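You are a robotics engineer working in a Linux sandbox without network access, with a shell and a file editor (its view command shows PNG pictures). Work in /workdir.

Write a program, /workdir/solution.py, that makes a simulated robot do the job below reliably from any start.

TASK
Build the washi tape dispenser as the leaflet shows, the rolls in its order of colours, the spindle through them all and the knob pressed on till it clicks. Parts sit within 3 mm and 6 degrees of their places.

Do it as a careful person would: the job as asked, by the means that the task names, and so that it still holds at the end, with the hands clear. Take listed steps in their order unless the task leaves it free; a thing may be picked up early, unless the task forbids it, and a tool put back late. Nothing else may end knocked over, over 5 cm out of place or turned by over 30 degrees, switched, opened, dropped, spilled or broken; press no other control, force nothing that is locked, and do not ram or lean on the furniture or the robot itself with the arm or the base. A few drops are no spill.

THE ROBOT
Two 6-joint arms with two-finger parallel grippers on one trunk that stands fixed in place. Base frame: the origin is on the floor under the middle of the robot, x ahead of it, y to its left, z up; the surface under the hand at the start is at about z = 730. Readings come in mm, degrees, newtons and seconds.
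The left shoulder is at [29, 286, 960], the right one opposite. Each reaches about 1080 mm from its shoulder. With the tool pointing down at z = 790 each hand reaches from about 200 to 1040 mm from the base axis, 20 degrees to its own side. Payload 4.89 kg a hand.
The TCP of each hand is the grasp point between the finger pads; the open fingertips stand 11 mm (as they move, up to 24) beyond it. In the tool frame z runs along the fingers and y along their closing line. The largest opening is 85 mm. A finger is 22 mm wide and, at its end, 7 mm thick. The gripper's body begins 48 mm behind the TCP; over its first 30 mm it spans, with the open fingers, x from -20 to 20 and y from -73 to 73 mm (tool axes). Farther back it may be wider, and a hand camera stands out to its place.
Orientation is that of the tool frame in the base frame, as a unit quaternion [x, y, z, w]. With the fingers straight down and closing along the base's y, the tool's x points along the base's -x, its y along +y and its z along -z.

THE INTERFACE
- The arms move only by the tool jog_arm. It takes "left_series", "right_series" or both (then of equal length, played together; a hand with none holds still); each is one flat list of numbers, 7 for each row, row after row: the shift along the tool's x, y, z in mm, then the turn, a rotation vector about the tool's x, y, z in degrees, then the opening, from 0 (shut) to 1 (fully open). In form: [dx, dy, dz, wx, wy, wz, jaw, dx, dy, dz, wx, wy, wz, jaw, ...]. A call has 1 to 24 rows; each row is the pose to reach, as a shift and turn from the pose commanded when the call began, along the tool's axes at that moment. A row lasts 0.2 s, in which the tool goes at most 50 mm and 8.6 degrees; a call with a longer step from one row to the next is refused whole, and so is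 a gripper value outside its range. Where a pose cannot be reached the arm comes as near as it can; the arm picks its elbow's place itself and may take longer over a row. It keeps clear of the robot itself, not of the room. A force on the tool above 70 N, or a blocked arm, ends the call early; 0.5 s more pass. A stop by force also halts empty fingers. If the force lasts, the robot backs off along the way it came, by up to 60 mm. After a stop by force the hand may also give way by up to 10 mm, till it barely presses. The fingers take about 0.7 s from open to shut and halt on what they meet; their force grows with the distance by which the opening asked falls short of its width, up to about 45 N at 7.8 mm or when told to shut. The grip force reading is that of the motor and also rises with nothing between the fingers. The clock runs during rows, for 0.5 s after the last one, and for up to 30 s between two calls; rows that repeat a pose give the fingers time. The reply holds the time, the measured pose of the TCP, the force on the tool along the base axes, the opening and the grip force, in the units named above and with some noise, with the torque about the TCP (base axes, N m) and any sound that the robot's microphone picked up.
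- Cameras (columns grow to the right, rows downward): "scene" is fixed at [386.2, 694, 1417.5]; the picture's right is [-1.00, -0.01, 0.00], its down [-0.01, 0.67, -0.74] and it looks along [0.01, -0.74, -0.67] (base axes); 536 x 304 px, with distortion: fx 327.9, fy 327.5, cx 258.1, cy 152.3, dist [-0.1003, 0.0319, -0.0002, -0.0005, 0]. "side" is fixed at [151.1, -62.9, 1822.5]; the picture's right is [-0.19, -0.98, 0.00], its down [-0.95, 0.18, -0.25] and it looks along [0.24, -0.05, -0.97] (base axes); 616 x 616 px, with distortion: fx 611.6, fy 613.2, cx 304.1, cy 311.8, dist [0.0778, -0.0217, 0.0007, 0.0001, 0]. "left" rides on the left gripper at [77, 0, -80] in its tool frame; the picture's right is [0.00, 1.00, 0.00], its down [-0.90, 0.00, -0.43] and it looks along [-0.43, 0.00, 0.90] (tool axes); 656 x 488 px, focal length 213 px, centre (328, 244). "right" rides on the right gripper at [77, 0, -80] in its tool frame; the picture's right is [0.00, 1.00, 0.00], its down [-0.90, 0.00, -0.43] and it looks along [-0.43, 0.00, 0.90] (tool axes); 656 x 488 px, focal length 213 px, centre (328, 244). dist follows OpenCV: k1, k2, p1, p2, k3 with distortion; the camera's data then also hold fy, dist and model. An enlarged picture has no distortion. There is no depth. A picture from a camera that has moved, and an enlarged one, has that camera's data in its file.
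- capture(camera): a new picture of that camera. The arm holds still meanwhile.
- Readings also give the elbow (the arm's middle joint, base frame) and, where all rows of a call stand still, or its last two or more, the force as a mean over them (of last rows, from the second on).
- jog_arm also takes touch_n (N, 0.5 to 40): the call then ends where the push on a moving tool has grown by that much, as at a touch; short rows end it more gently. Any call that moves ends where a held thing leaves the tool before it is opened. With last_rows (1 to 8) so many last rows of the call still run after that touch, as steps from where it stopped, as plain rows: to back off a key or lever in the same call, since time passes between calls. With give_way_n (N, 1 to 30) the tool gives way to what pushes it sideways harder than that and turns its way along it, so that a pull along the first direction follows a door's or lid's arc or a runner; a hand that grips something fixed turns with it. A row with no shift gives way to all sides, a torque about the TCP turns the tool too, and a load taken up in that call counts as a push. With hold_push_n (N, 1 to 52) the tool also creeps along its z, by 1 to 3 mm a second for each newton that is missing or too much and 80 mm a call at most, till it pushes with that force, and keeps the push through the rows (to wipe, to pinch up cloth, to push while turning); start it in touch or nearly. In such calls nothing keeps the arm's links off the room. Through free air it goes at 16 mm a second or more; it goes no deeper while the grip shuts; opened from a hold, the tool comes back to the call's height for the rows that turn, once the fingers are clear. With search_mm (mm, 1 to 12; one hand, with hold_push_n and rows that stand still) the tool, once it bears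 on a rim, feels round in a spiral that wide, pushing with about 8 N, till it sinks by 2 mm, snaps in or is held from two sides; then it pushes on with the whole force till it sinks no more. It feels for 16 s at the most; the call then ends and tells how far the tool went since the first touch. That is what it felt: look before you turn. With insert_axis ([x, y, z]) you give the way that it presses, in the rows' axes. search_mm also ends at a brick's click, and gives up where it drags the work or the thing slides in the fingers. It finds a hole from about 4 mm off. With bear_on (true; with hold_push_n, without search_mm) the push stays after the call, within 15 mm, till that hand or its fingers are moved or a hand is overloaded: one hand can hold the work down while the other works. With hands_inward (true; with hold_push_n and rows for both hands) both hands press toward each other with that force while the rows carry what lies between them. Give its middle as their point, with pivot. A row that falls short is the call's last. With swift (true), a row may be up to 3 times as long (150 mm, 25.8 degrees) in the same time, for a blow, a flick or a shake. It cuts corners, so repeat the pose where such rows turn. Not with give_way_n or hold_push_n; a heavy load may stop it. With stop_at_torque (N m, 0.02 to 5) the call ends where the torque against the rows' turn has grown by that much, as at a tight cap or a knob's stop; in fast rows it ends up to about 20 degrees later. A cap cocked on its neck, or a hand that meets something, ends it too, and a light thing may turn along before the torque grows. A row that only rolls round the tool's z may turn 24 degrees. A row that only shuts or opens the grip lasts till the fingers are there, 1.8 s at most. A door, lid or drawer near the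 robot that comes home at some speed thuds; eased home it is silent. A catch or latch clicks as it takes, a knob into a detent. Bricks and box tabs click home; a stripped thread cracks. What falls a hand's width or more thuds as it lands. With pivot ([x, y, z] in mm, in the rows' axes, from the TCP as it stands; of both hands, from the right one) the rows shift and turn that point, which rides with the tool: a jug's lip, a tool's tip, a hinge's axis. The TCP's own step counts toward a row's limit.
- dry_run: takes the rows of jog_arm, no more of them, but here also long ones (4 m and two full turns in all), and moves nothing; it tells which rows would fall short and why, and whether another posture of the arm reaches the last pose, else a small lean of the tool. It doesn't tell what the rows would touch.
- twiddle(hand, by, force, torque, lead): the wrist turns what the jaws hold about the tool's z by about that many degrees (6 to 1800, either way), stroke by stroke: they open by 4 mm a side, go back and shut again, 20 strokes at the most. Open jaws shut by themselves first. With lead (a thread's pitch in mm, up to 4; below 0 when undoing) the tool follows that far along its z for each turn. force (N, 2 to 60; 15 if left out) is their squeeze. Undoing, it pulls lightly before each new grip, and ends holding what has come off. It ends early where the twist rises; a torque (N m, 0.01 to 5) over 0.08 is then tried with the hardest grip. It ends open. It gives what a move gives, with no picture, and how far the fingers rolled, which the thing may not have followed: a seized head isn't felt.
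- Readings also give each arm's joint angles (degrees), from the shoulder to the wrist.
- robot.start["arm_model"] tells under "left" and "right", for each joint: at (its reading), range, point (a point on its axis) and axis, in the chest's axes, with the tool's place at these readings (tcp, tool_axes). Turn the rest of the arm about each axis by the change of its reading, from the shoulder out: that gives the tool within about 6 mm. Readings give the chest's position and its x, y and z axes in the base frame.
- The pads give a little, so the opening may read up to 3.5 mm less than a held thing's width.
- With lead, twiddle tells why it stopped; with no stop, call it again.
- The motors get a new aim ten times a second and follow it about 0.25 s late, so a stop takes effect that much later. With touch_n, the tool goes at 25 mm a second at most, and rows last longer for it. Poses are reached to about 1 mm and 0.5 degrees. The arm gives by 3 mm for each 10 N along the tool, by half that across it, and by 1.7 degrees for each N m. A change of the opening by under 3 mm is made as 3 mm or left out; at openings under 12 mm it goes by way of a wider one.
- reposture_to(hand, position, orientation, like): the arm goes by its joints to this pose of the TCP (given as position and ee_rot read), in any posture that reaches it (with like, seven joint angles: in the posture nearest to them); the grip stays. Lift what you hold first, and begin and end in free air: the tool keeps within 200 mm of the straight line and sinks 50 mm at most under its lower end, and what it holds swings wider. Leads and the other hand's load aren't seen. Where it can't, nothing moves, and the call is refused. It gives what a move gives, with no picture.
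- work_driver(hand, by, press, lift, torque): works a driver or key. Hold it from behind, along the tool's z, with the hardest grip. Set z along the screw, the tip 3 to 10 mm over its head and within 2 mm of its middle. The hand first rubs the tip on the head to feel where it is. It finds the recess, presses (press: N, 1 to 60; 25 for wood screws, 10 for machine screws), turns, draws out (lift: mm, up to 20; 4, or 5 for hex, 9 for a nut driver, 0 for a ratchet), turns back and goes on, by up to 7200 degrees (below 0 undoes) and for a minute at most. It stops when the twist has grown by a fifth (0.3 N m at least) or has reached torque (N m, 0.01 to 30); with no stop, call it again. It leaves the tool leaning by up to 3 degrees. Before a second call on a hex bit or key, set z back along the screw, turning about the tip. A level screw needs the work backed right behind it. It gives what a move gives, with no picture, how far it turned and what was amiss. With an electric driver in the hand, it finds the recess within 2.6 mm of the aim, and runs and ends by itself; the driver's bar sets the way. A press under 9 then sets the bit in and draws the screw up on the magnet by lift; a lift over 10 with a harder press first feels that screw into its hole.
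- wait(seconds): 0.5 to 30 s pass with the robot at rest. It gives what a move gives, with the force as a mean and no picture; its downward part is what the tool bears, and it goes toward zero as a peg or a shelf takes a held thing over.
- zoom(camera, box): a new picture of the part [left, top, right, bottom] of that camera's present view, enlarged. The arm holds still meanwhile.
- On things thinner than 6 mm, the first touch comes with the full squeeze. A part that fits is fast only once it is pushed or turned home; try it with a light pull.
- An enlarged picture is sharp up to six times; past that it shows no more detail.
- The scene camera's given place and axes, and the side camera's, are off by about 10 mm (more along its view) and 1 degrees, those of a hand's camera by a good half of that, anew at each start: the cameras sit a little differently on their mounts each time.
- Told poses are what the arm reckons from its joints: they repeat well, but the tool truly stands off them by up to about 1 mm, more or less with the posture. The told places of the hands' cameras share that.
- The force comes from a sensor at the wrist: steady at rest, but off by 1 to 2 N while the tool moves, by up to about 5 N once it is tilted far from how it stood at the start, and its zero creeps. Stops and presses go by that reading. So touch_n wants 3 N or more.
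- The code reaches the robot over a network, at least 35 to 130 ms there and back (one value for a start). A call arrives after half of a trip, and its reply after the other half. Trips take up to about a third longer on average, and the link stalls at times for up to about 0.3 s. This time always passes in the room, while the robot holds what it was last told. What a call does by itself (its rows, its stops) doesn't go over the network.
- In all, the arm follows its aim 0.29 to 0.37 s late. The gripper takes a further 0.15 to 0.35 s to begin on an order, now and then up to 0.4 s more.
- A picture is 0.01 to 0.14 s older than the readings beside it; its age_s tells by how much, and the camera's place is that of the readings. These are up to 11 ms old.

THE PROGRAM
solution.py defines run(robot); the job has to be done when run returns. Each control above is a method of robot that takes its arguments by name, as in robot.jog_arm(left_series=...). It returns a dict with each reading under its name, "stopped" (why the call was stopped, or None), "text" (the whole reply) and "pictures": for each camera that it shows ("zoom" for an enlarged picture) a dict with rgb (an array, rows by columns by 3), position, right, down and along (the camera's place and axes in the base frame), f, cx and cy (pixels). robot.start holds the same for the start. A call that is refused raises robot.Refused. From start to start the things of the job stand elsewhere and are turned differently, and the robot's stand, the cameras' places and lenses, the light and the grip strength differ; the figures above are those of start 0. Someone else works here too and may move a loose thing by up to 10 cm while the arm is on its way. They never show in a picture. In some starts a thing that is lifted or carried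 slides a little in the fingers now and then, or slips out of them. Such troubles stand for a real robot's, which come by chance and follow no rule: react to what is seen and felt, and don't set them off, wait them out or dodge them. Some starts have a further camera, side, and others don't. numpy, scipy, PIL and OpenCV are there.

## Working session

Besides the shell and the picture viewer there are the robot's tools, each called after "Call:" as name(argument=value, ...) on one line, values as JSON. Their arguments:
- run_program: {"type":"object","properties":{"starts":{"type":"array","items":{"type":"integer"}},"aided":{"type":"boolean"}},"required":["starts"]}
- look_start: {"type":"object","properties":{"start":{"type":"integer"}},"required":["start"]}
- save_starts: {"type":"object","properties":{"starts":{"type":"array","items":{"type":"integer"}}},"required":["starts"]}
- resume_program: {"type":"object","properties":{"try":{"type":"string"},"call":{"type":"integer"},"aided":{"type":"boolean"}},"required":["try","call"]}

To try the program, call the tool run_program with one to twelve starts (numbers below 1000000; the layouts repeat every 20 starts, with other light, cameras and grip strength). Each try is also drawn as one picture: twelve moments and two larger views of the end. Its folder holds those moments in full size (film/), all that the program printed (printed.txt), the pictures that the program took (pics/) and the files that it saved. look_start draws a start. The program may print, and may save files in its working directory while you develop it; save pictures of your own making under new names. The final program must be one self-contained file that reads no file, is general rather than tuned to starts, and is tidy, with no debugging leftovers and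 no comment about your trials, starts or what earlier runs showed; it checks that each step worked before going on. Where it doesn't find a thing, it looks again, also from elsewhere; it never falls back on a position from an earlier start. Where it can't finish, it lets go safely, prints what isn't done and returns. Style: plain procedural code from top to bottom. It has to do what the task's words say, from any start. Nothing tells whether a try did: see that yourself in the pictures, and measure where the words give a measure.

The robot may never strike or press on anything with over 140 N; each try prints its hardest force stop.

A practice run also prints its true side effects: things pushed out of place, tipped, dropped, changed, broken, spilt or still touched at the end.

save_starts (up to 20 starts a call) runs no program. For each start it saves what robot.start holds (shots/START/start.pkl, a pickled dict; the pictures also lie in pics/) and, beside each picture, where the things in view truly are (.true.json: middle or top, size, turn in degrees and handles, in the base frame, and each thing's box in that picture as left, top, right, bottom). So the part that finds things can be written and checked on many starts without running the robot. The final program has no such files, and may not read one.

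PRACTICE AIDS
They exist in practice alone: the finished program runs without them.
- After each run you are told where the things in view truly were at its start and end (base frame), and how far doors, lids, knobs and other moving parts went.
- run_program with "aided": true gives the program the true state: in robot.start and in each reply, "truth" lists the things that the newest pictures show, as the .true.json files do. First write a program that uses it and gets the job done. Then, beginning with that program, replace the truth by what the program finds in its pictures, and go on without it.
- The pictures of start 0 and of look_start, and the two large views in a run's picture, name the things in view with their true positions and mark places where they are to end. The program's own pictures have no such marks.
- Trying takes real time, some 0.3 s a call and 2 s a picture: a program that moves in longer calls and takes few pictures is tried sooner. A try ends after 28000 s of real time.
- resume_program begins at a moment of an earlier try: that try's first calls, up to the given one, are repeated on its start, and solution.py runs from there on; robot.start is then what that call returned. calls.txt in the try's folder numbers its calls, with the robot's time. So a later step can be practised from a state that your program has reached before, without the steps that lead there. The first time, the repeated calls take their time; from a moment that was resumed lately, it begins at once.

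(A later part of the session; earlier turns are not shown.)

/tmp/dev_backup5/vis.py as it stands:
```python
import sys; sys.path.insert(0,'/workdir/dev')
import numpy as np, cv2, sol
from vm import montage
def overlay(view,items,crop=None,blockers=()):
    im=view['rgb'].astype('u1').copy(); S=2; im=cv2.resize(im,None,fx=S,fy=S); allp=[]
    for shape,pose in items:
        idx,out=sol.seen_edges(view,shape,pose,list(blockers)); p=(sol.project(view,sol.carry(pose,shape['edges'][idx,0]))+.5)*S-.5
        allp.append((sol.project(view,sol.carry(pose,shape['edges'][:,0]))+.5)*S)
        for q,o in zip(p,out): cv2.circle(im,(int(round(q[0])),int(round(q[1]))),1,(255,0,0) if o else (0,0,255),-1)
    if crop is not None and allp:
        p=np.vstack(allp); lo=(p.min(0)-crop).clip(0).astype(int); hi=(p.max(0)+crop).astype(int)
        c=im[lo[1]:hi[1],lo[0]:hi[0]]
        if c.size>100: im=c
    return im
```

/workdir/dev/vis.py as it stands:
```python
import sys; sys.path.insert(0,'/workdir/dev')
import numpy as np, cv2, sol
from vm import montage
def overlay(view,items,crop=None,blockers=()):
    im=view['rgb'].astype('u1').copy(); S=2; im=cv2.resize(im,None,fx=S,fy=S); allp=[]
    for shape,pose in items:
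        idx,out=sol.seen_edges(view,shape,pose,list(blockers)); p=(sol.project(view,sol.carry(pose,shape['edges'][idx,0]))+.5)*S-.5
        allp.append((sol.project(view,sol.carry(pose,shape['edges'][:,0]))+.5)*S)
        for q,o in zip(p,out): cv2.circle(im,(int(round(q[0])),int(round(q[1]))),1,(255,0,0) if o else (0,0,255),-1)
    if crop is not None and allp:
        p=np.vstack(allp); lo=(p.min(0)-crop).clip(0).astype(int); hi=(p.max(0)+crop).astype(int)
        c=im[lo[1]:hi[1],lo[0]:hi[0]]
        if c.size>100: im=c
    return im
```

```bash
cd /workdir/dev; cat p8_build.py dbg.py build.py
```

```text
# ---------------------------------------------------------------- building


def is_seated(name):
    """Whether a part lies in its place, as far as a picture from above can tell."""
    error = untwist(inverse(aligned(name, seat(name), where[name])) @ where[name])
    offset = (where[name] - seat(name))[:3, 3]
    if name in handled: print('  seated?', name, offset.round(1), error[3:].round(1))  # DBG
    return length(offset * [1, 1, 0.7]) < 3.5 and length(error[3:] * [1, 0.2 if kind(name) == 'rail' else 1, 1]) < 7


def measure_base(view):
    level = shift(*where['base'][:2, 3], MAT_Z) @ turn('z', heading(where['base'][:3, 0]))
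    fits = [fit([view], SHAPES['base'], level, [1.5, 1.5, 1, 0.15, 0.15, 0.7], reaches, others('base'))
            for reaches in (NARROW, WIDE[2:])]
    where['base'] = max(fits, key=lambda pose: agreement(view, SHAPES['base'], pose, others('base')))
    print('  base', untwist(inverse(where['board']) @ where['base']).round(1), '%.2f' % agreement(view, SHAPES['base'], where['base'], others('base')))  # DBG


def aim_at_seat(hand, attitude):
    """Measures the held part and the base in one picture. Gives the tool pose that seats the part."""
    name, _ = load[hand]
    measure_base(check_load(hand, around(seat(name)[:3, 3] - 20 * UP, 55)))
    return tool_for(hand, seat(name), attitude)


def has_sunk(hand):
    """Whether the held part is down in its seat."""
    name, grip = load[hand]
    return (tool(hand) @ grip - seat(name))[2, 3] < 3.5


def lower_in(hand, yaws, above, slack):
    """Lowers the held part into its seat. Where it lands on the rim, the hand feels round for the way in."""
    name, _ = load[hand]
    make_room(hand)
    options = [tool_for(hand, seat(name), down(yaw)) for yaw in yaws]
    options.sort(key=lambda pose: effort(hand, pose) - 30 * min(3, clearance(carry(pose, hand_points(45))[None])[0]))
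    if not any(travel(hand, raised(goal, above), then=[goal]) for goal in options):
        raise Trouble('the %s arm cannot reach the place of the %s' % (hand, name))
    attitude = aim[hand]
    for nudge in (0, 0.6, -0.6, 1.2, -1.2, 1.8, -1.8):
        goal = shift(y=nudge) @ aim_at_seat(hand, attitude)
        move(hand, raised(goal, above))
        any(feel(hand, raised(goal, height), stride=3) for height in (24, 14, -4))
        print('  lower', name, nudge, (tool(hand) - goal)[:3, 3].round(1), force(hand))  # DBG
        if kind(name) == 'cheek' and not has_sunk(hand) and tool(hand)[2, 3] < goal[2, 3] + 14:
            play({hand: [aim[hand]] * 2}, hold_push_n=8, search_mm=3, insert_axis=list(-aim[hand][2, :3]))
            aim[hand] = placed(aim[hand], tool(hand)[:3, 3])
            print('  searched', name, (tool(hand) - goal)[:3, 3].round(1), force(hand))  # DBG
        if has_sunk(hand):
            release(hand, slack)
            move(hand, raised(aim[hand], above), 10)
            return
        move(hand, raised(goal, above), 10)
    raise Trouble('the %s does not go into its place' % name)


def fit_cheek(hand):
    hand = hand_over(hand) if reading[hand + '_width'] > 20 else hand
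    lower_in(hand, [0], 35, 10)


def fit_roll(hand):
    slant = 90 - abs(90 - tilt_of(load[hand][1]))
    if 33 < slant < 70:
        set_down(hand)
    else:
        hand = hand_over(hand) if slant < 45 else hand
        lower_in(hand, [-90 * SIDE[hand]], 55, 9)


def fit_rail(hand):
    """A bar fits the notches only with its narrow side across them. The opening tells which side is held."""
    (name, grip), on_side = load[hand], reading[hand + '_width'] > 11
    print('  bar width', reading[hand + '_width'])  # DBG
    if on_side == (abs(grip[1, 0]) > 0.7):
        load[hand] = name, grip @ turn('y', 90)
    lower_in(hand_over(hand) if on_side else hand, [-90, 90], 40, 4.5)


def fingertip(hand, point):
    """The tool pose in which the edge of the shut fingertips meets a point at the dispenser's end."""
    return shift(*point) @ down(90 * SIDE[hand], 15) @ shift(-11, 0, -25)


def reach_in(hand, point, distance):
    """Brings a hand's shut fingers to some distance outside a point at the dispenser's end."""
    opening[hand] = 0
    go(hand, fingertip(hand, point + [0, distance * SIDE[hand], 0]), then=[fingertip(hand, point)])
    unloaded[hand] = force(hand)


def back_off(hand):
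    move(hand, shift(y=20 * SIDE[hand]) @ aim[hand], 10)


def head_at_home():
    return carry(seat('spindle'), [0, 0, -93])


def push_spindle():
    """Pushes the spindle toward home, and leaves the right hand's shut fingers against its head. Tells how short it is."""
    short = feel('right', fingertip('right', head_at_home()), touch=8, stride=3)
    print('  pushed', round(short, 1), force('right'), force('left'), reading['right_position'], reading['left_position'])  # DBG
    where['spindle'] = seat('spindle') @ shift(z=-short)
    return short


def push_with_end_raised():
    """Raises the spindle's far end to the left cheek's hole by the last roll, and pushes again."""
    grasp = aligned(ROLLS[0], seat(ROLLS[0]), down(-90) @ inverse(RIM_GRIP)) @ RIM_GRIP
    opening['left'] = 52
    go('left', raised(grasp, 45), then=[grasp])
    if feel('left', grasp, touch=5) < 3:
        set_jaws('left', squeeze_for(ROLLS[0]))
        move('left', raised(grasp, 3.2))
        push_spindle()
        move('left', grasp)
        set_jaws('left', 52)
    move('left', raised(grasp, 45), 10)


def send_home():
    """Pushes the spindle's end through the left cheek, while the left hand keeps that from tipping."""
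    brow = carry(seat('left cheek'), [0, 4, 19])
    reach_in('right', head_at_home(), 18 + max(0, (seat('spindle') - where['spindle'])[1, 3]))
    reach_in('left', brow, 25)
    feel('left', fingertip('left', brow), touch=6, stride=3)
    if push_spindle() > 2.5:
        back_off('right')
        back_off('left')
        push_with_end_raised()
    else:
        back_off('left')
    back_off('right')


def fit_spindle(hand):
    """Feeds the spindle through the right cheek and the rolls as far as the fingers allow, then sends it home."""
    make_room(hand)
    attitude, outside = down(-90, 15), shift(y=-186)
    go(hand, raised(outside @ tool_for(hand, seat('spindle'), attitude), 15))
    for x, z in ((0, 2), (0, 3.5), (1.5, 2), (-1.5, 2), (0, 0)):
        goal = shift(x, 0, z) @ aim_at_seat(hand, attitude)
        move(hand, outside @ goal)
        fed = shift(y=on_board(y=-102)[1] - carry(goal, [0, 0, 14])[1]) @ goal
        short = feel(hand, fed, touch=6, stride=4)
        print('  fed', round(short, 1), force(hand))  # DBG
        if short < 3:
            break
        move(hand, outside @ goal, 10)
    else:
        raise Trouble('the spindle does not go in')
    release(hand, 14)
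    move(hand, aim[hand] @ shift(z=-50), 15)
    send_home()


def press_together():
    """Presses the knob on between both hands, in steps and evenly from both sides, until it clicks."""
    pushes = dict(left=0.0, right=0.0)
    for _ in range(30):
        if heard or max(pushes.values()) > 55:
            break
        paths = {}
        for hand in SIDE:
            axes, more = aim[hand][:3, :3], np.clip(4 + 0.7 * (pushes[OTHER[hand]] - pushes[hand]), -2, 6)
            paths[hand] = [shift(*axes @ (COMPLIANCE * axes[1] * -SIDE[hand] * more)) @ aim[hand]] * 2
        play(paths)
        pushes = {hand: (force(hand) - unloaded[hand])[1] * SIDE[hand] for hand in SIDE}
        print('   press %.1f %.1f' % tuple(pushes.values()), reading['left_position'], reading['right_position'], heard)  # DBG
    play({hand: [placed(aim[hand], tool(hand)[:3, 3])] * 2 for hand in SIDE})


def shows_hole(view, pose):
    """Whether the knob's face that ought to be plain has the hole in it."""
    spots = np.vstack([np.c_[ring(radius), np.full(48, 8)] for radius in (1, 3, 5, 7, 9)])
    light = sample(view['image'], project(view, carry(pose, spots))).sum(-1)
    print('  hole?', np.percentile(light, [10, 50, 90]).round(2))  # DBG
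    return np.percentile(light, 10) < 0.8 * np.percentile(light, 90)


def fit_knob(hand):
    """Slides the knob onto the spindle's peg and presses it on, with the right hand backing the spindle."""
    if shows_hole(check_load(hand), tool(hand) @ load[hand][1]):
        load[hand] = 'knob', load[hand][1] @ turn('x', 180)
        return set_down(hand)
    attitude, outside = down(90, 60), shift(y=16)
    heard.clear()
    reach_in('right', head_at_home(), 18)
    go(hand, shift(0, 25, 0) @ tool_for(hand, seat('knob'), attitude), then=[tool_for(hand, seat('knob'), attitude)])
    for x, z in ((0, 0), (0, 1.5), (0, -1.5), (1.5, 0), (-1.5, 0), (0, 3), (0, -3)):
        if push_spindle() > 3:
            break
        goal = shift(x, 0, z) @ aim_at_seat(hand, attitude)
        move(hand, outside @ goal)
        unloaded[hand] = force(hand)
        feel(hand, shift(y=-2) @ goal, stride=1.5)
        short = (tool(hand) - goal + fingertip('right', head_at_home()) - tool('right'))[1, 3]
        print('  knob on', x, z, round(short, 1), (tool(hand) - goal)[:3, 3].round(1), force(hand))  # DBG
        if short < 5:
            press_together()
            release(hand, 12)
            move(hand, aim[hand] @ shift(z=-45), 10)
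            return back_off('right')
        move(hand, outside @ goal, 5)
    back_off('right')
    raise Trouble('the knob does not go onto the peg')


def press_knob():
    """Presses a knob that sits loose on the peg, with the shut fingers of both hands."""
    face = carry(seat('knob'), [0, 0, 8])
    reach_in('right', head_at_home(), 25)
    push_spindle()
    reach_in('left', face, 25)
    feel('left', fingertip('left', face - [0, 3, 0]), stride=2)
    press_together()
    for hand in SIDE:
        back_off(hand)


FITTERS = {'cheek': fit_cheek, 'roll': fit_roll, 'spindle': fit_spindle, 'knob': fit_knob, 'rail': fit_rail}


def put_right(names):
    """Looks over parts that were built in, and goes back to those that have been disturbed since."""
    middle = on_board(z=AXIS_HEIGHT)
    view = photo(look_down(hands_for(names[-1], middle), middle, 200), around(middle, 100, 20))
    shares = {name: painted(view, shape_of(name), seat(name), others(name)) for name in names}
    print('  review', {name: round(float(share), 2) for name, share in shares.items()})  # DBG
    return all(build_in(name) for name in names if shares[name] < (0.65 if kind(name) == 'rail' else 0.35))


def advance(name):
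    """Does the next thing that a part needs. Tells whether it was seen to be in its place."""
    if not load:
        threaded = name in where and near_seat(name, where[name])
        if name == 'spindle' and not threaded and not put_right(ORDER[:ORDER.index(name)]):
            raise Trouble('the cheeks and rolls are not ready for the spindle')
        view = locate(name)
        if is_seated(name) and (name != 'knob' or heard):
            return True
        if name == 'spindle' and near_seat(name, where[name]):
            send_home()
        elif name == 'knob' and near_seat(name, where[name]):
            press_knob()
        else:
            take(name, view)
    for hand in list(load):
        if load[hand][0] != name or name in ('spindle', 'knob') and hand != usual_hand(name):
            set_down(hand)
        else:
            FITTERS[kind(name)](hand)
    return False


def attempt(step, *arguments):
    """Runs a step and gives its result; where it runs into trouble, says so and gives None."""
    try:
        return step(*arguments)
    except (Trouble, robot.Refused) as trouble:
        print('%.0f s: %s' % (reading['time'], trouble))


def build_in(name):
    """Works at a part until it is seen in its place. One that stays in the hand through troubles is taken anew."""
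    if name in globals().get('SKIP', ()) and name in done: return SKIP.remove(name) or True  # DBG
    done.discard(name)
    troubles = 0
    for _ in range(12):
        if reading['time'] > TIME_LIMIT:
            break
        outcome = attempt(advance, name)
        if outcome:
            done.add(name)
            return True
        troubles = troubles + 1 if outcome is None and load else 0
        if troubles > 1:
            attempt(set_down, next(iter(load)))
    return False


def run(interface):
    global robot
    robot = interface
    reading.update(robot.start)
    if any(attempt(get_bearings) for _ in range(2)):
        attempt(survey)
        if all(build_in(name) for name in ORDER):
            attempt(put_right, ORDER[ORDER.index('spindle'):])
        for hand in list(load):
            attempt(set_down, hand)
        for hand in SIDE:
            attempt(park, hand)
    left_to_do = [name for name in ORDER if name not in done]
    print('Not done: ' + ', '.join(left_to_do) if left_to_do else 'The dispenser is built.')
    print('end', reading['time'])  # DBG


# ==== development wrapper ====
import pickle as _pk, traceback as _tb, sys as _sys
_run = run
FAULTS, SEED = {}, 0
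TRUTH, VIEWS, EVENTS = {}, [], []
class _Rec:
    def __init__(s, r):
        s.r = r; s.start = r.start; s.Refused = r.Refused; s.log = [('start', {}, s.pack(r.start))]
        s.busy, s.drops, s.rng = False, [], np.random.default_rng(int(abs(sum(r.start['left_position'])) * 10) + SEED)
    def pack(s, rep):
        return {k: v for k, v in rep.items() if k != 'pictures'}
    def __getattr__(s, name):
        def call(**kw):
            keys = [k for k in kw if k.endswith('_series')]
            hand = keys[0][:-7] if name == 'jog_arm' and len(kw) == 1 else None
            if hand in load and len(kw[keys[0]]) >= 21 and not s.busy:
                part = load[hand][0]
                if s.drops.count(part) < 1 and s.rng.random() < FAULTS.get(kind(part), 0):
                    s.busy = True; s.drops.append(part); rows = kw[keys[0]]; jaw = rows[-1]
                    s.jog_arm(**{keys[0]: rows[:7 * s.rng.integers(1, len(rows) // 7 + 1)]})
                    s.jog_arm(**{keys[0]: [0.0] * 6 + [min(1, (reading[hand + '_width'] + 12) / 85)]})
                    rep = s.jog_arm(**{keys[0]: ([0.0] * 6 + [jaw]) * 4}); s.busy = False
                    print('DROP', part, rep[hand + '_position'], 'c%d' % (len(s.log) - 1))
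                    return dict(rep, stopped='dropped')
            try: rep = getattr(s.r, name)(**kw)
            except s.r.Refused as e:
                s.log.append((name, kw, {'refused': str(e)})); raise
            s.log.append((name, kw, s.pack(rep)))
            text = rep.get('text', '')
            if rep.get('time', 0) - s.start['time'] > 1900 or 'the hardest at' in text: raise SystemError('watchdog ' + text[-300:])
            if name == 'jog_arm':
                odd = [l for l in text.split('\n') if not l.startswith(('left_', 'right_', 'time', 'chest')) and 'as much as was asked' not in l and 'joints allow' not in l and 'so far' not in l]
                if odd: print('   >> call', len(s.log) - 1, [l[:150] for l in odd])
            if 'truth' in rep: TRUTH.update({t['name'] + (str(round(t['centre'][0] / 40)) + str(round(t['centre'][1] / 40)) if 'cheek' in t['name'] else ''): t for t in rep['truth']})
            return rep
        return call
def note(tag, name, pose, score):
    key = {'rail': 'wooden back rail', 'bar': 'gold front bar'}.get(name, name.split()[-1])
    T = [t for n, t in TRUTH.items() if (key + ' washi' in n if name in ROLLS else key in n and 'washi' not in n)]
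    e = min((pose[:3, 3] - t['centre'] for t in T), key=length).round(1) if T else ''
    print(' ', tag, name, '%.2f' % score, pose[:3, 3].round(1), 'tilt %.0f' % angle_between(pose[:3, 2], UP), e, 't%.0f v%d c%d' % (reading['time'], len(VIEWS) - 1, len(robot.log) - 1))
np.set_printoptions(suppress=True, linewidth=200)
_photo = photo
def photo(hand, points=None):
    v = _photo(hand, points)
    f = _sys._getframe(1)
    VIEWS.append(dict({k: x for k, x in v.items() if k not in ('image', 'burnt', 'likeness', 'rgb')}, png=cv2.imencode('.png', v['rgb'])[1].tobytes(),
                      tag=f.f_code.co_name + '<' + f.f_back.f_code.co_name, call=len(robot.log) - 1,
                      state=_pk.dumps(dict(where=where, load=load, reading={k: x for k, x in reading.items() if k not in ('pictures', 'truth')}, aim=aim, opening=opening, mount=mount, lens=lens, shade=shade, handled=handled, heard=heard, unloaded=unloaded, done=done, failed=failed))))
    return v
class _Tee:
    def __init__(s): s.f = open('trace.txt', 'w')
    def write(s, t): s.f.write(t)
    def flush(s): s.f.flush()
def run(r):
    rec = _Rec(r); out = _sys.stdout; _sys.stdout = _Tee()
    try: _run(rec)
    except Exception: print(_tb.format_exc()[-1500:])
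    _sys.stdout.flush(); _sys.stdout = out
    print(''.join(l for l in open('trace.txt') if not l.startswith((' ', 'cal')))[-900:])
    _pk.dump(VIEWS, open('views.pkl', 'wb'))
    _pk.dump(rec.log, open('log.pkl', 'wb'))
import sys,glob,os
parts=sys.argv[1:] or sorted(glob.glob('/workdir/dev/p[0-9]_*.py'))
s=''.join(open(p).read() for p in parts)
clean=''.join(l for l in s.splitlines(True) if not l.rstrip().endswith('# DBG'))
compile(clean,'s','exec')
full=s+open('/workdir/dev/dbg.py').read()
if os.environ.get('RESUME'):
    import pickle,base64
    d,i=os.environ['RESUME'].split(':'); v=pickle.load(open('/workdir/runs/'+d+'/views.pkl','rb'))[int(i)]
    resume='''
import base64
def get_bearings():
    for k, x in _pk.loads(base64.b64decode(%r)).items():
        if k != 'reading': globals()[{'begun': 'handled'}.get(k, k)].update(x)
    for h in SIDE: aim[h] = tool(h)
    return True
SKIP = %r
def survey(): pass
'''%(base64.b64encode(v['state']),list(pickle.loads(v['state'])['done']))
    print('resume at call',v['call']-1)
else: resume=''
resume+='\n'+os.environ.get('EXTRA','')+'\n'
open('/workdir/dev/sol.py','w').write(full)
s=clean if os.environ.get('FINAL') else full+resume
open('/workdir/solution.py','w').write(s); compile(s,'s','exec'); print(len(clean.split('\n')),'lines')
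```

```bash
cd /workdir; grep -n -i -E "spindle|fed|base|DROP|>>" runs/019_start10/trace.txt | sed -n 1,200p | cut -c1-220 | grep -n -A40 "review" | head -5; awk '/confirm purple/{f=1} f' runs/019_start10/trace.txt | cut -c1-200 | head -70
```

```text
  confirm purple 0.88 [ 367.3 -240.   746.4] tilt 11 [ 1.3 -0.   1.4] t601 v77 c431
  hover purple 0.87 [ 366.3 -240.   745.5] tilt 0 [ 0.3 -0.   0.5] t604 v78 c434
  took purple right 41.2 [ 0.1  0.2 -0.1  0.3  0.2  0.1] tilt 0
  held purple 0.83 [ 0.1 -0.1 -0. ] [-1.  -0.4 16.7] [ 0.1  0.  16.4]
  meet [-1.9  0.5  0.4] [ 0.5 -0.4  0. ]
  held purple 0.84 [0.  0.7 0. ] [ 0.7  0.2 14.9] [ 2.  -0.5 14.1]
  base [-0.5 -1.1  0.4 -0.   0.  -0.1] 0.79
  lower purple 0 [0.1 0.  6. ] [-0.7  0.6  1.7]
  held purple 0.85 [-0.   1.2 -0. ] [ 0.7  0.2 14.7] [ 0.7  0.2 14.9]
  base [-0.5 -1.   0.4 -0.  -0.  -0.1] 0.81
  lower purple 0.6 [ 0.8 -0.3  6.3] [-0.7  0.3  2.5]
  held purple 0.84 [-0.   0.4 -0. ] [ 0.7  0.2 14.9] [ 0.7  0.2 14.7]
  base [-0.5 -0.9  0.3 -0.  -0.  -0.1] 0.81
  lower purple -0.6 [ 0.2  0.2 -1.8] [-0.9  0.3  2.1]
  confirm purple 0.59 [364.  -28.1 777.6] tilt 90 [-1.  -0.1 -1.4] t663 v84 c476
  seated? purple [ 0.1  0.1 -1.7] [ 0.2 -0.   0. ]
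  review {'left cheek': 0.41, 'right cheek': 0.86, 'pink': 0.63, 'orange': 0.58, 'yellow': 0.73, 'green': 0.6, 'teal': 0.73, 'blue': 0.77, 'purple': 0.51}
  confirm spindle 0.81 [495.2  32.9 756. ] tilt 90 [ 0.2 -1.1 -0. ] t672 v86 c484
  hover spindle 0.82 [495.3  32.9 756.3] tilt 90 [ 0.3 -1.1  0.3] t679 v87 c488
  took spindle right 24.0 [ 0.1  0.4 -0.2 -0.2 -0.4 -0. ] tilt 15
   >> call 496 ['heard: thud']
DROP spindle [473.5, -65.1, 849.5] c497
691 s: the spindle slipped out of the fingers
  review {'left cheek': 0.4, 'right cheek': 0.9, 'pink': 0.69, 'orange': 0.88, 'yellow': 0.85, 'green': 0.57, 'teal': 0.6, 'blue': 0.63, 'purple': 0.52}
  confirm spindle 0.24 [468.5   1.9 835.1] tilt 71 [ 0.5  9.9 82.1] t696 v89 c503
  confirm spindle 0.82 [468.1  -9.4 754.5] tilt 90 [ 0.1 -1.4  1.5] t700 v91 c509
  seated? spindle [104.2 -35.1 -24.3] [-0.1 -1.6  0. ]
  hover spindle 0.83 [468.2  -8.2 753.7] tilt 93 [ 0.2 -0.2  0.7] t703 v92 c512
  took spindle right 23.6 [ 0.8  0.3 -0.3 -0.4  0.1  0.2] tilt 12
  held spindle 0.95 [-0.1  1.1  0.2] [59.   0.3 31.6] [59.7 -0.  31.5]
  base [-0.4 -0.6  0.1 -0.  -0.   0. ] 0.45
  fed 69.5 [ 0.2 -1.3 -0.7]
  held spindle 0.96 [-0.   0.4  0. ] [58.9 -0.  31.4] [59.   0.3 31.6]
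  base [-0.3 -0.1  0.1 -0.  -0.   0.1] 0.00
  fed 73.0 [ 0.7 -2.2 -1.1]
  held spindle 0.82 [-0.   1.6  0. ] [59.3  0.3 30.2] [58.9 -0.  31.4]
  base [-0.3 -0.1  0.  -0.   0.   0. ] 0.00
  fed 131.7 [-0.1 -1.9 -0.9]
  held spindle 0.87 [ 0.   3.1 -0.2] [59.8 -0.3 27.8] [59.3  0.3 30.2]
  base [-0.3 -0.2 -0.   0.  -0.   0.1] 0.00
  fed 137.1 [-0.2 -0.5 -0.8]
  held spindle 0.84 [-0.   4.3  0. ] [59.5 -0.2 24.1] [59.8 -0.3 27.8]
  base [-0.3 -0.2  0.   0.   0.   0.1] 0.00
  fed 133.9 [ 0.  -0.6  0.2]
743 s: the spindle does not go in
  held spindle 0.71 [ 0.   2.3 -0.1] [58.7  0.2 22.6] [59.5 -0.2 24.1]
  base [-0.3 -0.2  0.   0.   0.   0.1] 0.00
  fed 137.1 [-0.3 -1.1  0.4]
  held spindle 0.78 [-0.   3.   0.1] [58.5 -0.1 19.6] [58.7  0.2 22.6]
  base [-0.3 -0.2  0.   0.   0.   0.1] 0.00
  fed 139.1 [-0.2 -0.9 -0.4]
  held spindle 0.89 [-0.   1.4 -0.2] [58.9 -0.2 17.4] [58.5 -0.1 19.6]
  base [-0.3 -0.2  0.   0.   0.   0.1] 0.00
  fed 50.2 [-1.  -0.7 -0.7]
761 s: the spindle cannot be made out in the fingers
  review {'left cheek': 0.0, 'right cheek': 0.0, 'pink': 0.04, 'orange': 0.0, 'yellow': 0.0, 'green': 0.03, 'teal': 0.22, 'blue': 0.2, 'purple': 0.14}
  confirm left cheek 0.00 [364.3 107.5 779.2] tilt 15 [-0.7  0.5  5.2] t778 v103 c569
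  confirm left cheek 0.75 [361.8  62.9 784.6] tilt 10 [-2.2  0.9  9.6] t784 v105 c575
  confirm left cheek 0.72 [360.4  62.9 788.7] tilt 3 [-3.6  0.9 13.7] t789 v107 c581
  seated? left cheek [ -3.6 -43.5   9.7] [-2.7 -1.   0.3]
789 s: no hand can get at the left cheek
  confirm left cheek 0.75 [360.2  62.9 788.7] tilt 3 [-3.8  0.9 13.7] t791 v108 c584
  seated? left cheek [ -3.8 -43.5   9.7] [-2.6 -1.   0.2]
791 s: no hand can get at the left cheek
  confirm left cheek 0.73 [360.   63.  788.7] tilt 3 [-4.   1.  13.7] t792 v109 c587
  seated? left cheek [ -4.  -43.4   9.7] [-2.6 -1.   0.2]
792 s: no hand can get at the left cheek
  confirm left cheek 0.73 [360.1  63.  788.7] tilt 3 [-3.9  1.  13.7] t794 v110 c590
  seated? left cheek [ -3.9 -43.4   9.7] [-2.6 -1.   0.3]
794 s: no hand can get at the left cheek
```

```bash
cd /workdir; cat dev/rp.py dev/calls.py; python3 dev/rp.py 10 | sed -n 85,102p
```

```text
import sys; sys.path.insert(0,'/workdir/dev')
import pickle, glob, numpy as np, cv2, sol
from vis import overlay, montage
from sol import *
def rundir(r): return r if '/' in str(r) else sorted(glob.glob('/workdir/runs/*_start%s'%r))[-1]
def views(r): return pickle.load(open(rundir(r)+'/views.pkl','rb'))
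def restore(v):
    st=pickle.loads(v['state'])
    for k,x in st.items():
        g=getattr(sol,{'begun':'handled'}.get(k,k)); g.clear(); g.update(x)
    v['rgb']=cv2.imdecode(np.frombuffer(v['png'],'u1'),1)
    return balanced(v)
def state_after(V,i):
    return pickle.loads(V[min(i+1,len(V)-1)]['state'])
if __name__=='__main__':
    V=views(sys.argv[1]); it=[]
    if len(sys.argv)==2: print(' '.join('%d:%s'%(i,v['tag'].split('<')[-1]) for i,v in enumerate(V))); sys.exit()
    for i in map(int,sys.argv[2:]):
        v=restore(V[i]); st=state_after(V,i)
        items=[(shape_of(n),p) for n,p in st['where'].items() if n!='board']+[(shape_of(n),sol.tool(h)@g) for h,(n,g) in st['load'].items() if h in sol.load]
        it.append(('%d %s'%(i,v['tag']),overlay(v,items,blockers=items)))
    n=len(it); montage(it,min(n,2 if n<=4 else 3),1.2 if n<=2 else 1.0 if n<=4 else 0.75)
import sys; sys.path.insert(0,'/workdir/dev')
import pickle,glob,numpy as np
r=sys.argv[1]; d=r if '/' in r else sorted(glob.glob('/workdir/runs/*_start%s'%r))[-1]
L=pickle.load(open(d+'/log.pkl','rb')); a=int(sys.argv[2]); b=int(sys.argv[3]) if len(sys.argv)>3 else None
for i,(n,k,r) in list(enumerate(L))[a:b]:
    hs=[h for h in('left','right') if h+'_series' in k]
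    if n=='dry_run': print(i,'dry',r.get('text',r)[:330].replace('\n','|').replace('would fall short: row','').replace(', ',','))
    elif n=='jog_arm':
        print(i,r.get('time'),*[(h[0],len(k[h+'_series'])//7,r[h+'_position'],r[h+'_wrist_force'],r[h+'_width'],[round(x) for x in r[h+'_joint angles']]) for h in hs],{x:y for x,y in k.items() if 'series' not in x},(r['stopped'] or '')[:70])
    else: print(i,n)
```

```bash
cd /workdir; python3 dev/rp.py 10 93 94 95 96; python3 dev/calls.py 10 515 545 | cut -c1-220
```

```text
515 707.4 ('r', 12, [469.3, -73.1, 772.1], [-0.6, -0.7, 0.0], 38.0, [21, 27, 0, 123, 154, 79, 110]) {'touch_n': 5} 
516 708.6 ('r', 1, [469.4, -73.1, 772.1], [0.0, 0.2, -0.2], 23.6, [20, 27, 0, 123, 153, 79, 109]) {} 
517 709.9 ('r', 3, [469.9, -73.1, 802.7], [-0.4, -0.3, -1.2], 23.6, [20, 23, 0, 122, 148, 79, 109]) {} 
518 dry every row is in reach
519 712.5 ('r', 9, [363.2, -226.0, 808.8], [-0.1, -1.0, -0.2], 23.6, [0, 1, 0, 149, 151, 75, 89]) {} 
520 zoom
521 713.7 ('r', 1, [364.5, -224.9, 796.5], [0.0, 0.0, 0.0], 23.6, [1, 5, 0, 149, 154, 76, 91]) {} 
522 718.4 ('r', 20, [364.2, -146.2, 796.9], [-0.5, -2.3, -0.8], 23.6, [14, 10, 0, 144, 157, 76, 104]) {'touch_n': 6} 
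523 719.6 ('r', 18, [364.4, -144.8, 797.1], [0.2, -1.3, -0.7], 23.6, [14, 10, 0, 144, 157, 76, 105]) {'touch_n': 6} stopped in row 3 (right hand): the force on the tool changed by as muc
524 722.0 ('r', 9, [363.7, -224.5, 797.7], [0.0, -0.8, 0.0], 23.6, [1, 4, 0, 149, 154, 76, 91]) {} 
525 zoom
526 723.3 ('r', 1, [364.6, -224.4, 799.0], [-0.3, -0.4, -0.1], 23.6, [1, 4, 0, 149, 153, 76, 91]) {} 
527 728.2 ('r', 20, [364.5, -148.2, 798.8], [0.7, -2.2, -1.1], 23.6, [14, 10, 0, 144, 157, 77, 104]) {'touch_n': 6} stopped in row 20 (right hand): the force on the tool changed by as mu
528 730.5 ('r', 8, [363.7, -219.4, 798.2], [-0.7, 17.6, -2.7], 23.6, [1, 4, 0, 149, 154, 76, 91]) {} 
529 zoom
530 731.8 ('r', 1, [365.3, -220.2, 797.4], [-1.8, 19.7, -2.8], 23.6, [2, 5, 0, 148, 154, 77, 92]) {} 
531 733.7 ('r', 20, [365.8, -206.5, 798.1], [-0.1, -1.9, -0.9], 23.6, [6, 6, 0, 147, 154, 78, 96]) {'touch_n': 6} stopped in row 7 (right hand): the force on the tool changed by as muc
532 734.8 ('r', 2, [366.5, -220.1, 798.6], [-0.6, 11.1, -1.9], 23.6, [3, 5, 0, 148, 154, 78, 92]) {} 
533 zoom
534 736.0 ('r', 1, [363.3, -224.7, 799.4], [-0.2, 0.7, 1.3], 23.6, [5, 4, 0, 148, 153, 81, 95]) {} 
535 737.7 ('r', 20, [362.5, -211.1, 799.0], [-0.2, -0.5, -0.8], 23.6, [7, 5, 0, 147, 153, 82, 98]) {'touch_n': 6} stopped in row 6 (right hand): the force on the tool changed by as muc
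536 738.8 ('r', 2, [363.1, -222.8, 799.2], [-0.4, 0.5, 0.5], 23.6, [5, 4, 0, 148, 153, 82, 95]) {} 
537 zoom
538 740.0 ('r', 1, [364.9, -221.1, 798.5], [-0.5, 0.7, 1.7], 23.6, [8, 6, 0, 146, 152, 86, 98]) {} 
539 741.7 ('r', 20, [364.1, -206.9, 797.2], [0.0, -0.6, 0.2], 23.6, [11, 7, 0, 145, 152, 86, 101]) {'touch_n': 6} stopped in row 6 (right hand): the force on the tool changed by as muc
540 742.8 ('r', 2, [363.6, -220.7, 797.8], [-0.6, 1.2, -1.3], 23.6, [9, 6, 0, 146, 152, 86, 99]) {} 
541 dry every row is in reach
542 743.9 ('r', 2, [364.6, -220.4, 812.2], [-0.7, 0.1, -1.3], 23.6, [9, 3, 0, 145, 148, 86, 99]) {} 
543 zoom
544 745.1 ('r', 1, [363.3, -219.5, 800.9], [0.1, -0.1, 0.2], 23.6, [10, 5, 0, 145, 151, 88, 100]) {} 
```

View /tmp/a.png

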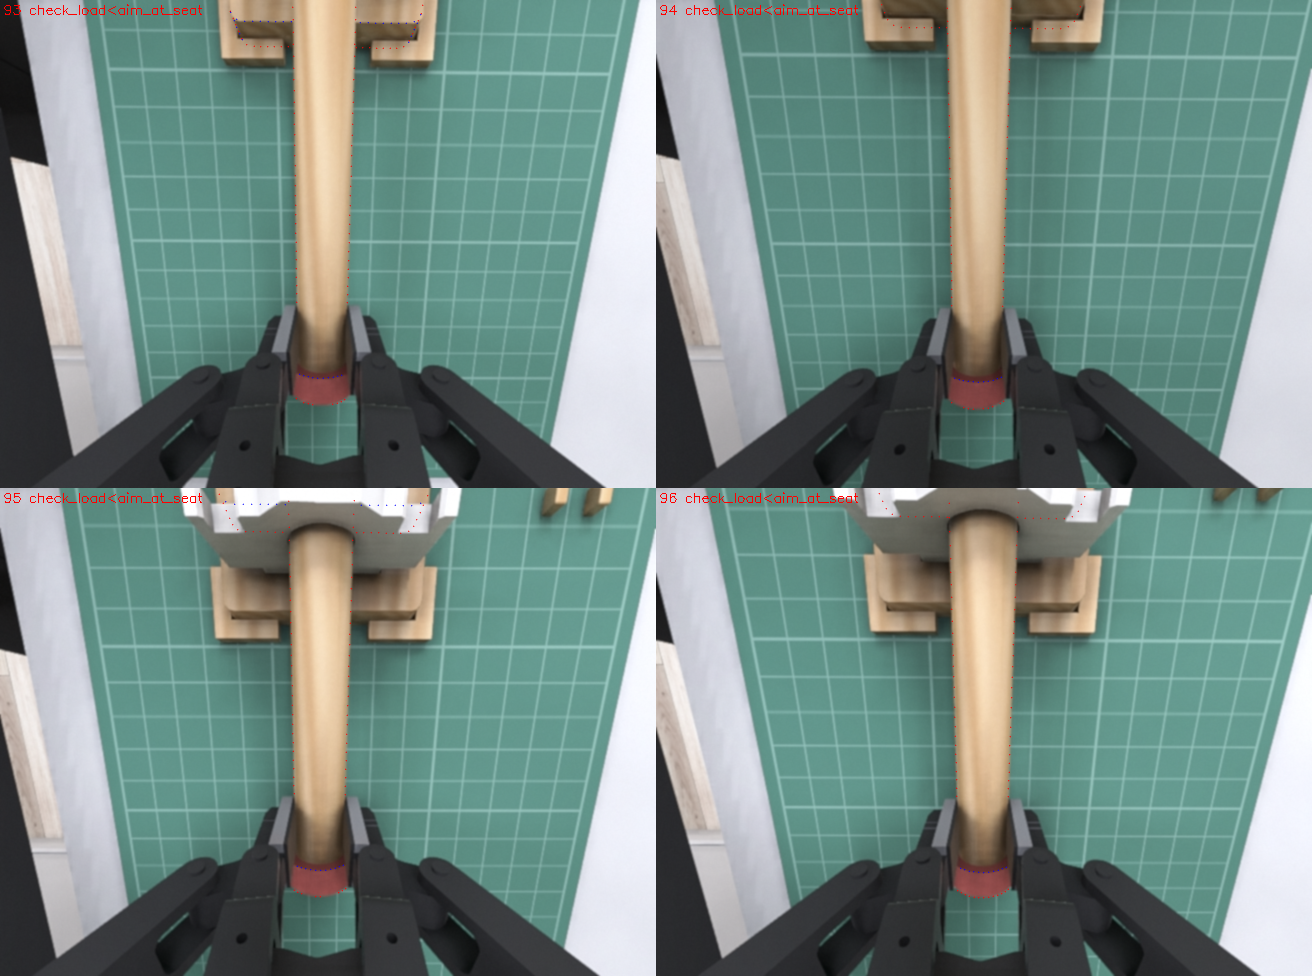

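```bash
cd /workdir/runs; for d in 017_* 018_* 019_*; do echo "== $d"; grep -E -A2 "held spindle" $d/trace.txt | grep -v "^--" | cut -c1-110 | head -9;  grep -E "pushed" $d/trace.txt | head -2 | cut -c1-70; done
```

```text
== 017_start0
  held spindle 0.95 [-0.   0.2  0.1] [58.6 -0.2 31.6] [58.4  0.  31.7]
  base [-0.1  0.1  0.4 -0.  -0.  -0.2] 0.38
  fed 0.0 [ 0.1 -0.5  0.1]
  pushed 0.0 [-0.1 -1.   0.8]
  pushed 0.0 [ 0.  -0.6  0.5]
== 017_start1
== 017_start2
== 017_start5
== 018_start1
  held spindle 0.96 [-0.   1.1  0.1] [59.   0.2 30.6] [59.1 -0.  31.7]
  base [-0.5 -0.   0.4 -0.  -0.   0. ] 0.40
  fed 0.0 [ 1.9 -3.   0.5]
  pushed 0.0 [-1.  -1.   0.7]
  pushed 0.0 [-1.1 -1.2 -0.3]
== 018_start13
  held spindle 0.95 [-0.1  0.3  0.2] [58.7  0.9 32. ] [59.   0.  31.9]
  base [ 0.7 -0.9 -0.   0.  -0.   0.1] 0.36
  fed 0.0 [-0.6 -0.1 -0.7]
  pushed 0.0 [-1.   0.   0.3]
  pushed 0.0 [-0.9 -0.1 -0.1]
== 018_start16
  held spindle 0.93 [ 0.   0.4 -0.1] [58.4 -0.2 32.2] [59.1  0.  31.5]
  base [ 0.  -1.  -0.   0.   0.   0.1] 0.20
  fed 0.0 [-0.8 -1.4  0.6]
  pushed 0.0 [-0.4 -1.8  1. ]
  pushed 0.0 [-0.4 -1.6  0.7]
== 018_start18
  held spindle 0.97 [-0.1  0.5  0.3] [58.4  0.5 31.7] [58.8  0.  31.7]
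  base [-0.3 -0.3  0.3 -0.  -0.   0. ] 0.53
  fed 0.0 [-0.2  0.5  0.1]
  pushed 0.0 [0.  0.6 0.9]
  pushed 0.0 [-0.1  0.9  0.7]
== 018_start2
  held spindle 0.91 [-0.   0.3  0.1] [58.5  0.8 32.3] [59.3  0.  31.9]
  base [ 0.4 -0.8  0.1 -0.  -0.   0.4] 0.64
  fed 0.0 [ 1.1 -1.1 -0.5]
  pushed 0.0 [-0.3 -1.5 -0.1]
  pushed 0.0 [ 1.2 -0.8  1. ]
== 018_start4
== 018_start5
  held spindle 0.93 [ 0.   0.9 -0.1] [58.4 -0.1 31.4] [58.8 -0.  31.2]
  base [ 0.   0.7  0.3 -0.   0.   0. ] 0.43
  fed 118.7 [ 0.5  0.  -0.4]
  held spindle 0.94 [-0.   0.1  0.1] [58.3 -0.1 31. ] [58.4 -0.1 31.4]
  base [ 0.   1.1  0.1 -0.   0.   0. ] 0.52
  fed 0.0 [ 0.4 -0.1 -0.4]
  pushed 0.0 [ 0.  -1.3  0.3]
  pushed 0.0 [-0.1 -0.4  0.1]
== 018_start6
  held spindle 0.94 [-0.   0.8  0.1] [59.2 -0.2 32.8] [59.3  0.  32.5]
  base [-0.5  0.8  0.4 -0.  -0.  -0.1] 0.54
  fed 119.5 [0.5 0.8 0. ]
  held spindle 0.95 [ 0.   0.1 -0. ] [59.1 -0.3 32. ] [59.2 -0.2 32.8]
  base [-0.4  1.1  0.1 -0.  -0.  -0.1] 0.48
  fed 0.0 [ 0.1 -0.1 -1. ]
  pushed 0.0 [ 0.5 -0.5  0.1]
  pushed 0.0 [0.6 0.  0. ]
== 019_start10
  held spindle 0.95 [-0.1  1.1  0.2] [59.   0.3 31.6] [59.7 -0.  31.5]
  base [-0.4 -0.6  0.1 -0.  -0.   0. ] 0.45
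  fed 69.5 [ 0.2 -1.3 -0.7]
  held spindle 0.96 [-0.   0.4  0. ] [58.9 -0.  31.4] [59.   0.3 31.6]
  base [-0.3 -0.1  0.1 -0.  -0.   0.1] 0.00
  fed 73.0 [ 0.7 -2.2 -1.1]
  held spindle 0.82 [-0.   1.6  0. ] [59.3  0.3 30.2] [58.9 -0.  31.4]
  base [-0.3 -0.1  0.  -0.   0.   0. ] 0.00
  fed 131.7 [-0.1 -1.9 -0.9]
== 019_start11
== 019_start16
  held spindle 0.93 [-0.   0.6  0.2] [58.   0.1 32.4] [58.9  0.  32. ]
  base [ 0.8 -1.5  0.  -0.   0.   0.1] 0.23
  fed 0.0 [-0.5 -2.2 -0.1]
  pushed 0.0 [-0.4 -2.6  1.1] [ 0.6 -0.4  0.1] [414.5, -286.3, 800.2] 
  pushed 0.0 [-0.5 -2.7  1. ] [ 0.5 -2.   3.3] [415.0, -286.0, 799.5] 
== 019_start2
  held spindle 0.91 [-0.   0.1  0. ] [57.8 -0.1 32. ] [58.6  0.  31.8]
  base [ 0.2 -0.4  0.1 -0.   0.   0.3] 0.57
  fed 0.0 [ 0.6 -0.2 -0.8]
  pushed 0.0 [ 0.6 -0.1  0.6] [-0.2  1.   0.7] [514.8, -84.2, 799.9] [
  pushed 0.0 [-0.2 -0.5  0. ] [-0.7  0.9 -0.6] [514.2, -84.2, 799.9] [
== 019_start4
== 019_start7
  held spindle 0.92 [-0.   0.5  0.1] [59.3 -0.5 31.2] [59.4  0.  31.5]
  base [ 0.6 -0.5 -0.   0.   0.  -0. ] 0.25
  fed 0.0 [ 0.3 -0.4 -0.6]
  pushed 0.0 [ 0.4 -0.9  0.4] [1.2 0.1 0.2] [715.8, -84.7, 800.1] [715
  pushed 0.0 [ 0.2  0.2 -0.1] [ 1.4 -2.3  0.6] [715.6, -84.9, 799.3] [
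== 019_start8
  held spindle 0.95 [ 0.   0.5 -0. ] [58.9 -0.5 36.4] [58.8  0.  36.7]
  base [-0.1 -1.1  0.   0.   0.   0. ] 0.40
  fed 0.0 [ 0.1 -0.1 -0.6]
  pushed 0.0 [ 0.5 -0.4  0.2] [0.4 0.5 0.2] [364.7, -285.1, 800.1] [36
  pushed 0.0 [ 0.5 -0.4  0.1] [ 1.2 -0.8 -0.1] [365.4, -285.6, 799.8] 
== 019_start9
  held spindle 0.93 [-0.   0.5  0. ] [58.6 -0.1 32.9] [59.2  0.  32.5]
  base [ 0.5  0.3  0.3 -0.  -0.   0. ] 0.64
  fed 0.0 [ 0.  -0.4 -1.2]
  pushed 0.0 [ 0.2 -0.4 -0.6] [0.8 1.6 0. ] [365.9, -133.4, 800.2] [36
```

```bash
cd /workdir; grep -E "seated|lower" runs/019_start10/trace.txt | head -30; python3 dev/rp.py 10 85 88
```

```text
  lower left cheek 0 [-0.2  0.1 -0.2] [-0.4  0.1  0.8]
  seated? left cheek [-0.3  0.2 -0.2] [-0.   0.3  0.2]
  lower right cheek 0 [-0.2  0.2 14.8] [-0.6  0.1  0.8]
  lower right cheek 0.6 [-0.3  0.3 14.7] [-0.1 -0.4  1. ]
  lower right cheek -0.6 [ 0.   0.3 13.4] [-0.4  0.3  1.2]
  lower right cheek 1.2 [ 0.4 -0.2 10.8] [-0.3 -0.4  0.9]
  seated? right cheek [-1.   0.1  3.3] [-0.2 -0.6 -0.4]
  seated? pink [-146.3 -317.4  -36.4] [88.3 -0.3  0. ]
  lower pink 0 [ 0.6 -0.  -1.3] [-1.1  0.2  1. ]
  seated? pink [ 0.1 -0.9  0.2] [-2.7 -2.8  0. ]
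  lower orange 0 [-0.1 -0.2 -2.1] [-0.8  0.3  1.6]
  seated? orange [-0.   0.3 -2.1] [ 0.1 -0.2  0. ]
  lower yellow 0 [ 0.1 -0.7 -1.7] [0.1 0.4 1.6]
  seated? yellow [ 0.1  0.  -1.7] [0.2 0.1 0. ]
  lower green 0 [-0.3  0.1  6. ] [-0.4  0.1  1.3]
  lower green 0.6 [-0.5  0.4  6.1] [0.3 0.2 1.7]
  lower green -0.6 [-0.  -0.2 -1.6] [-0.2  0.1  1.2]
  seated? green [ 0.  -0.3 -1.6] [ 0.2 -0.1  0. ]
  lower teal 0 [ 0.2 -0.1 -1.9] [-0.5  0.5  1.7]
  seated? teal [-0.   0.5 -1.9] [ 0.2  0.1 -0. ]
  seated? blue [145.3 -81.7 -33.4] [-90.    0.2  -0. ]
  seated? blue [ 86.7 -77.1 -32.9] [-87.1   0.3  -0. ]
  lower blue 0 [0.3 0.1 5.9] [-1.   0.5  1.9]
  lower blue 0.6 [ 0.2 -0.2  5.4] [-1.2  0.7  1. ]
  lower blue -0.6 [-0.1 -0.3 -2.2] [-0.7  0.1  2.1]
  seated? blue [-0.2 -0.4 -2.1] [ 0.3 -0.1  0. ]
  lower purple 0 [0.1 0.  6. ] [-0.7  0.6  1.7]
  lower purple 0.6 [ 0.8 -0.3  6.3] [-0.7  0.3  2.5]
  lower purple -0.6 [ 0.2  0.2 -1.8] [-0.9  0.3  2.1]
  seated? purple [ 0.1  0.1 -1.7] [ 0.2 -0.   0. ]
```

View /tmp/a.png

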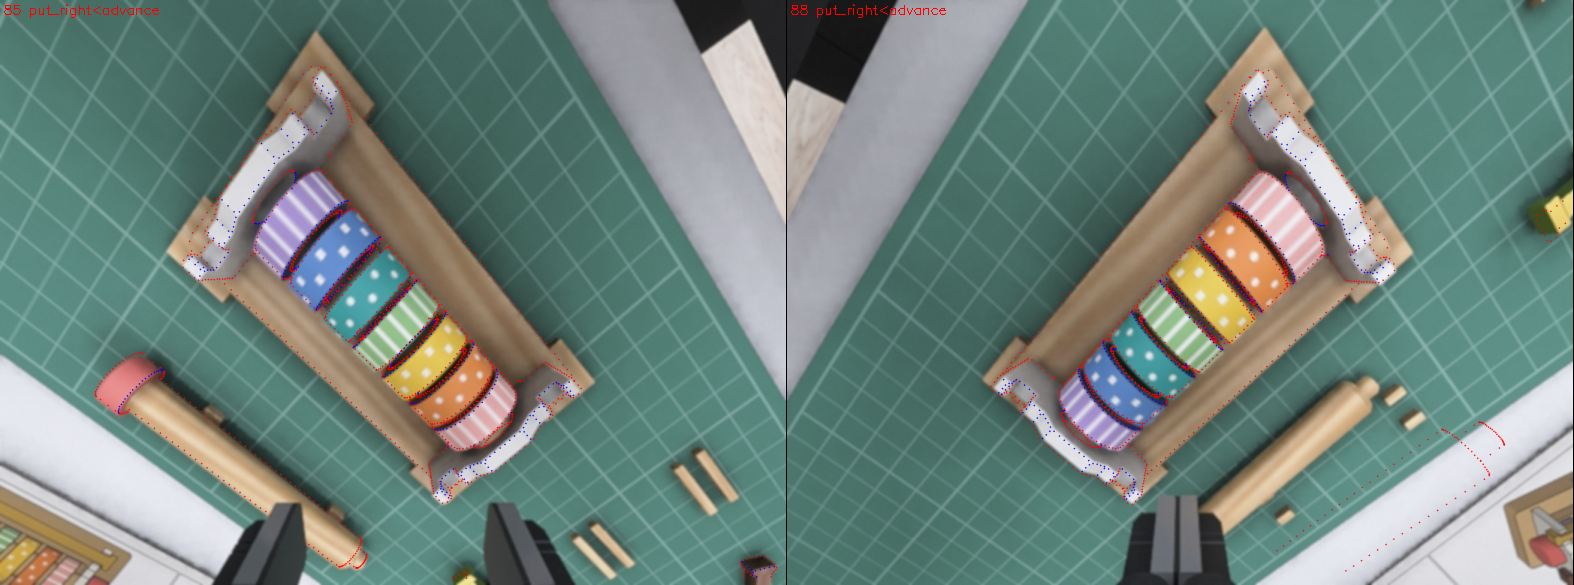

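```bash
cd /workdir; head -42 runs/019_start10/trace.txt | tail -26 | cut -c1-150; python3 dev/rp.py 10 | cut -c1-600
```

```text
  hover left cheek 0.98 [289.6 250.  771.4] tilt 0 [-0.4  0.   5.4] t92 v14 c53
  took left cheek left 8.0 [-0.1  0.2  0.4 -0.   0.1  0.2] tilt 0
  held left cheek 0.82 [0.1 0.1 0.2] [-0.6  0.2 28.8] [-0.1  0.  28.9]
  base [ 0.1  0.2  0.4 -0.  -0.  -0. ] 0.84
  lower left cheek 0 [-0.2  0.1 -0.2] [-0.4  0.1  0.8]
  confirm left cheek 0.95 [364.3 107.  779.2] tilt 0 [-0.7  0.   5.2] t114 v16 c70
  seated? left cheek [-0.3  0.2 -0.2] [-0.   0.3  0.2]
  confirm right cheek 0.87 [369.7 250.  771.5] tilt 0 [-0.3  0.   5.5] t116 v17 c73
  hover right cheek 0.95 [369.6 250.  771.5] tilt 0 [-0.4 -0.   5.5] t120 v18 c76
  took right cheek left 8.0 [ 0.4  0.1 -0.3  0.1  0.  -0. ] tilt 0
DROP right cheek [369.8, 249.9, 807.2] c83
130 s: the left arm was stopped
  held right cheek 0.65 [-0.   2.2  0.2] [-0.2  0.5 29.3] [ 0.4  0.  28.2]
  base [-0.1  0.1  0.2  0.  -0.  -0.1] 0.83
  lower right cheek 0 [-0.2  0.2 14.8] [-0.6  0.1  0.8]
  held right cheek 0.66 [-0.  -0.1 -0. ] [-0.5  0.4 29.3] [-0.2  0.5 29.3]
  base [ 0.  -0.   0.3  0.  -0.  -0.1] 0.78
  lower right cheek 0.6 [-0.3  0.3 14.7] [-0.1 -0.4  1. ]
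  held right cheek 0.66 [ 0.   2.3 -0. ] [-0.5  0.3 30.4] [-0.5  0.4 29.3]
  base [-0.   0.1  0.3  0.  -0.  -0.1] 0.82
  lower right cheek -0.6 [ 0.   0.3 13.4] [-0.4  0.3  1.2]
   >> call 101 ['the left tool went since the first touch: [-2.1, 1.3, -5.1]', 'stopped in row 2 (left hand): it sank and bears again, or is held from
  searched right cheek [-2.3  1.4  8.1] [-0.5  0.1  1.5]
  held right cheek 0.71 [-0.   0.5  0. ] [-0.7  0.4 31.6] [-0.5  0.3 30.4]
  base [ 0.1  0.2  0.3  0.  -0.   0.1] 0.75
  lower right cheek 1.2 [ 0.4 -0.2 10.8] [-0.3 -0.4  0.9]
0:attempt 1:attempt 2:get_bearings 3:get_bearings 4:get_bearings 5:get_bearings 6:get_bearings 7:get_bearings 8:get_bearings 9:get_bearings 10:attempt 11:attempt 12:attempt 13:confirm 14:take 15:aim_at_seat 16:confirm 17:confirm 18:take 19:aim_at_seat 20:aim_at_seat 21:aim_at_seat 22:aim_at_seat 23:confirm 24:confirm 25:take 26:confirm 27:advance 28:confirm 29:take 30:hand_over 31:fit_roll 32:aim_at_seat 33:confirm 34:confirm 35:take 36:hand_over 37:fit_roll 38:aim_at_seat 39:confirm 40:confirm 41:take 42:hand_over 43:fit_roll 44:aim_at_seat 45:confirm 46:confirm 47:take 48:hand_over 49:fit_ro
```

```bash
cd /workdir; python3 dev/rp.py 10 15 19 22 23; grep -n -E "DROP|does not" runs/019_start16/trace.txt runs/019_start2/trace.txt | head -30
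```

```text
runs/019_start16/trace.txt:29:DROP right cheek [418.9, 49.3, 822.8] c84
runs/019_start16/trace.txt:58:216 s: the right cheek does not go into its place
runs/019_start16/trace.txt:82:275 s: the right cheek does not go into its place
runs/019_start16/trace.txt:108:338 s: the right cheek does not go into its place
runs/019_start16/trace.txt:138:439 s: the right cheek does not go into its place
runs/019_start16/trace.txt:164:502 s: the right cheek does not go into its place
runs/019_start16/trace.txt:190:565 s: the right cheek does not go into its place
runs/019_start16/trace.txt:216:625 s: the right cheek does not go into its place
runs/019_start16/trace.txt:350:DROP rail [405.5, -89.6, 852.4] c897
runs/019_start16/trace.txt:371:DROP bar [502.5, 75.5, 854.4] c949
runs/019_start2/trace.txt:19:DROP left cheek [439.5, 250.4, 809.9] c60
runs/019_start2/trace.txt:44:166 s: the left cheek does not go into its place
runs/019_start2/trace.txt:184:DROP rail [668.2, 368.1, 797.2] c538
```

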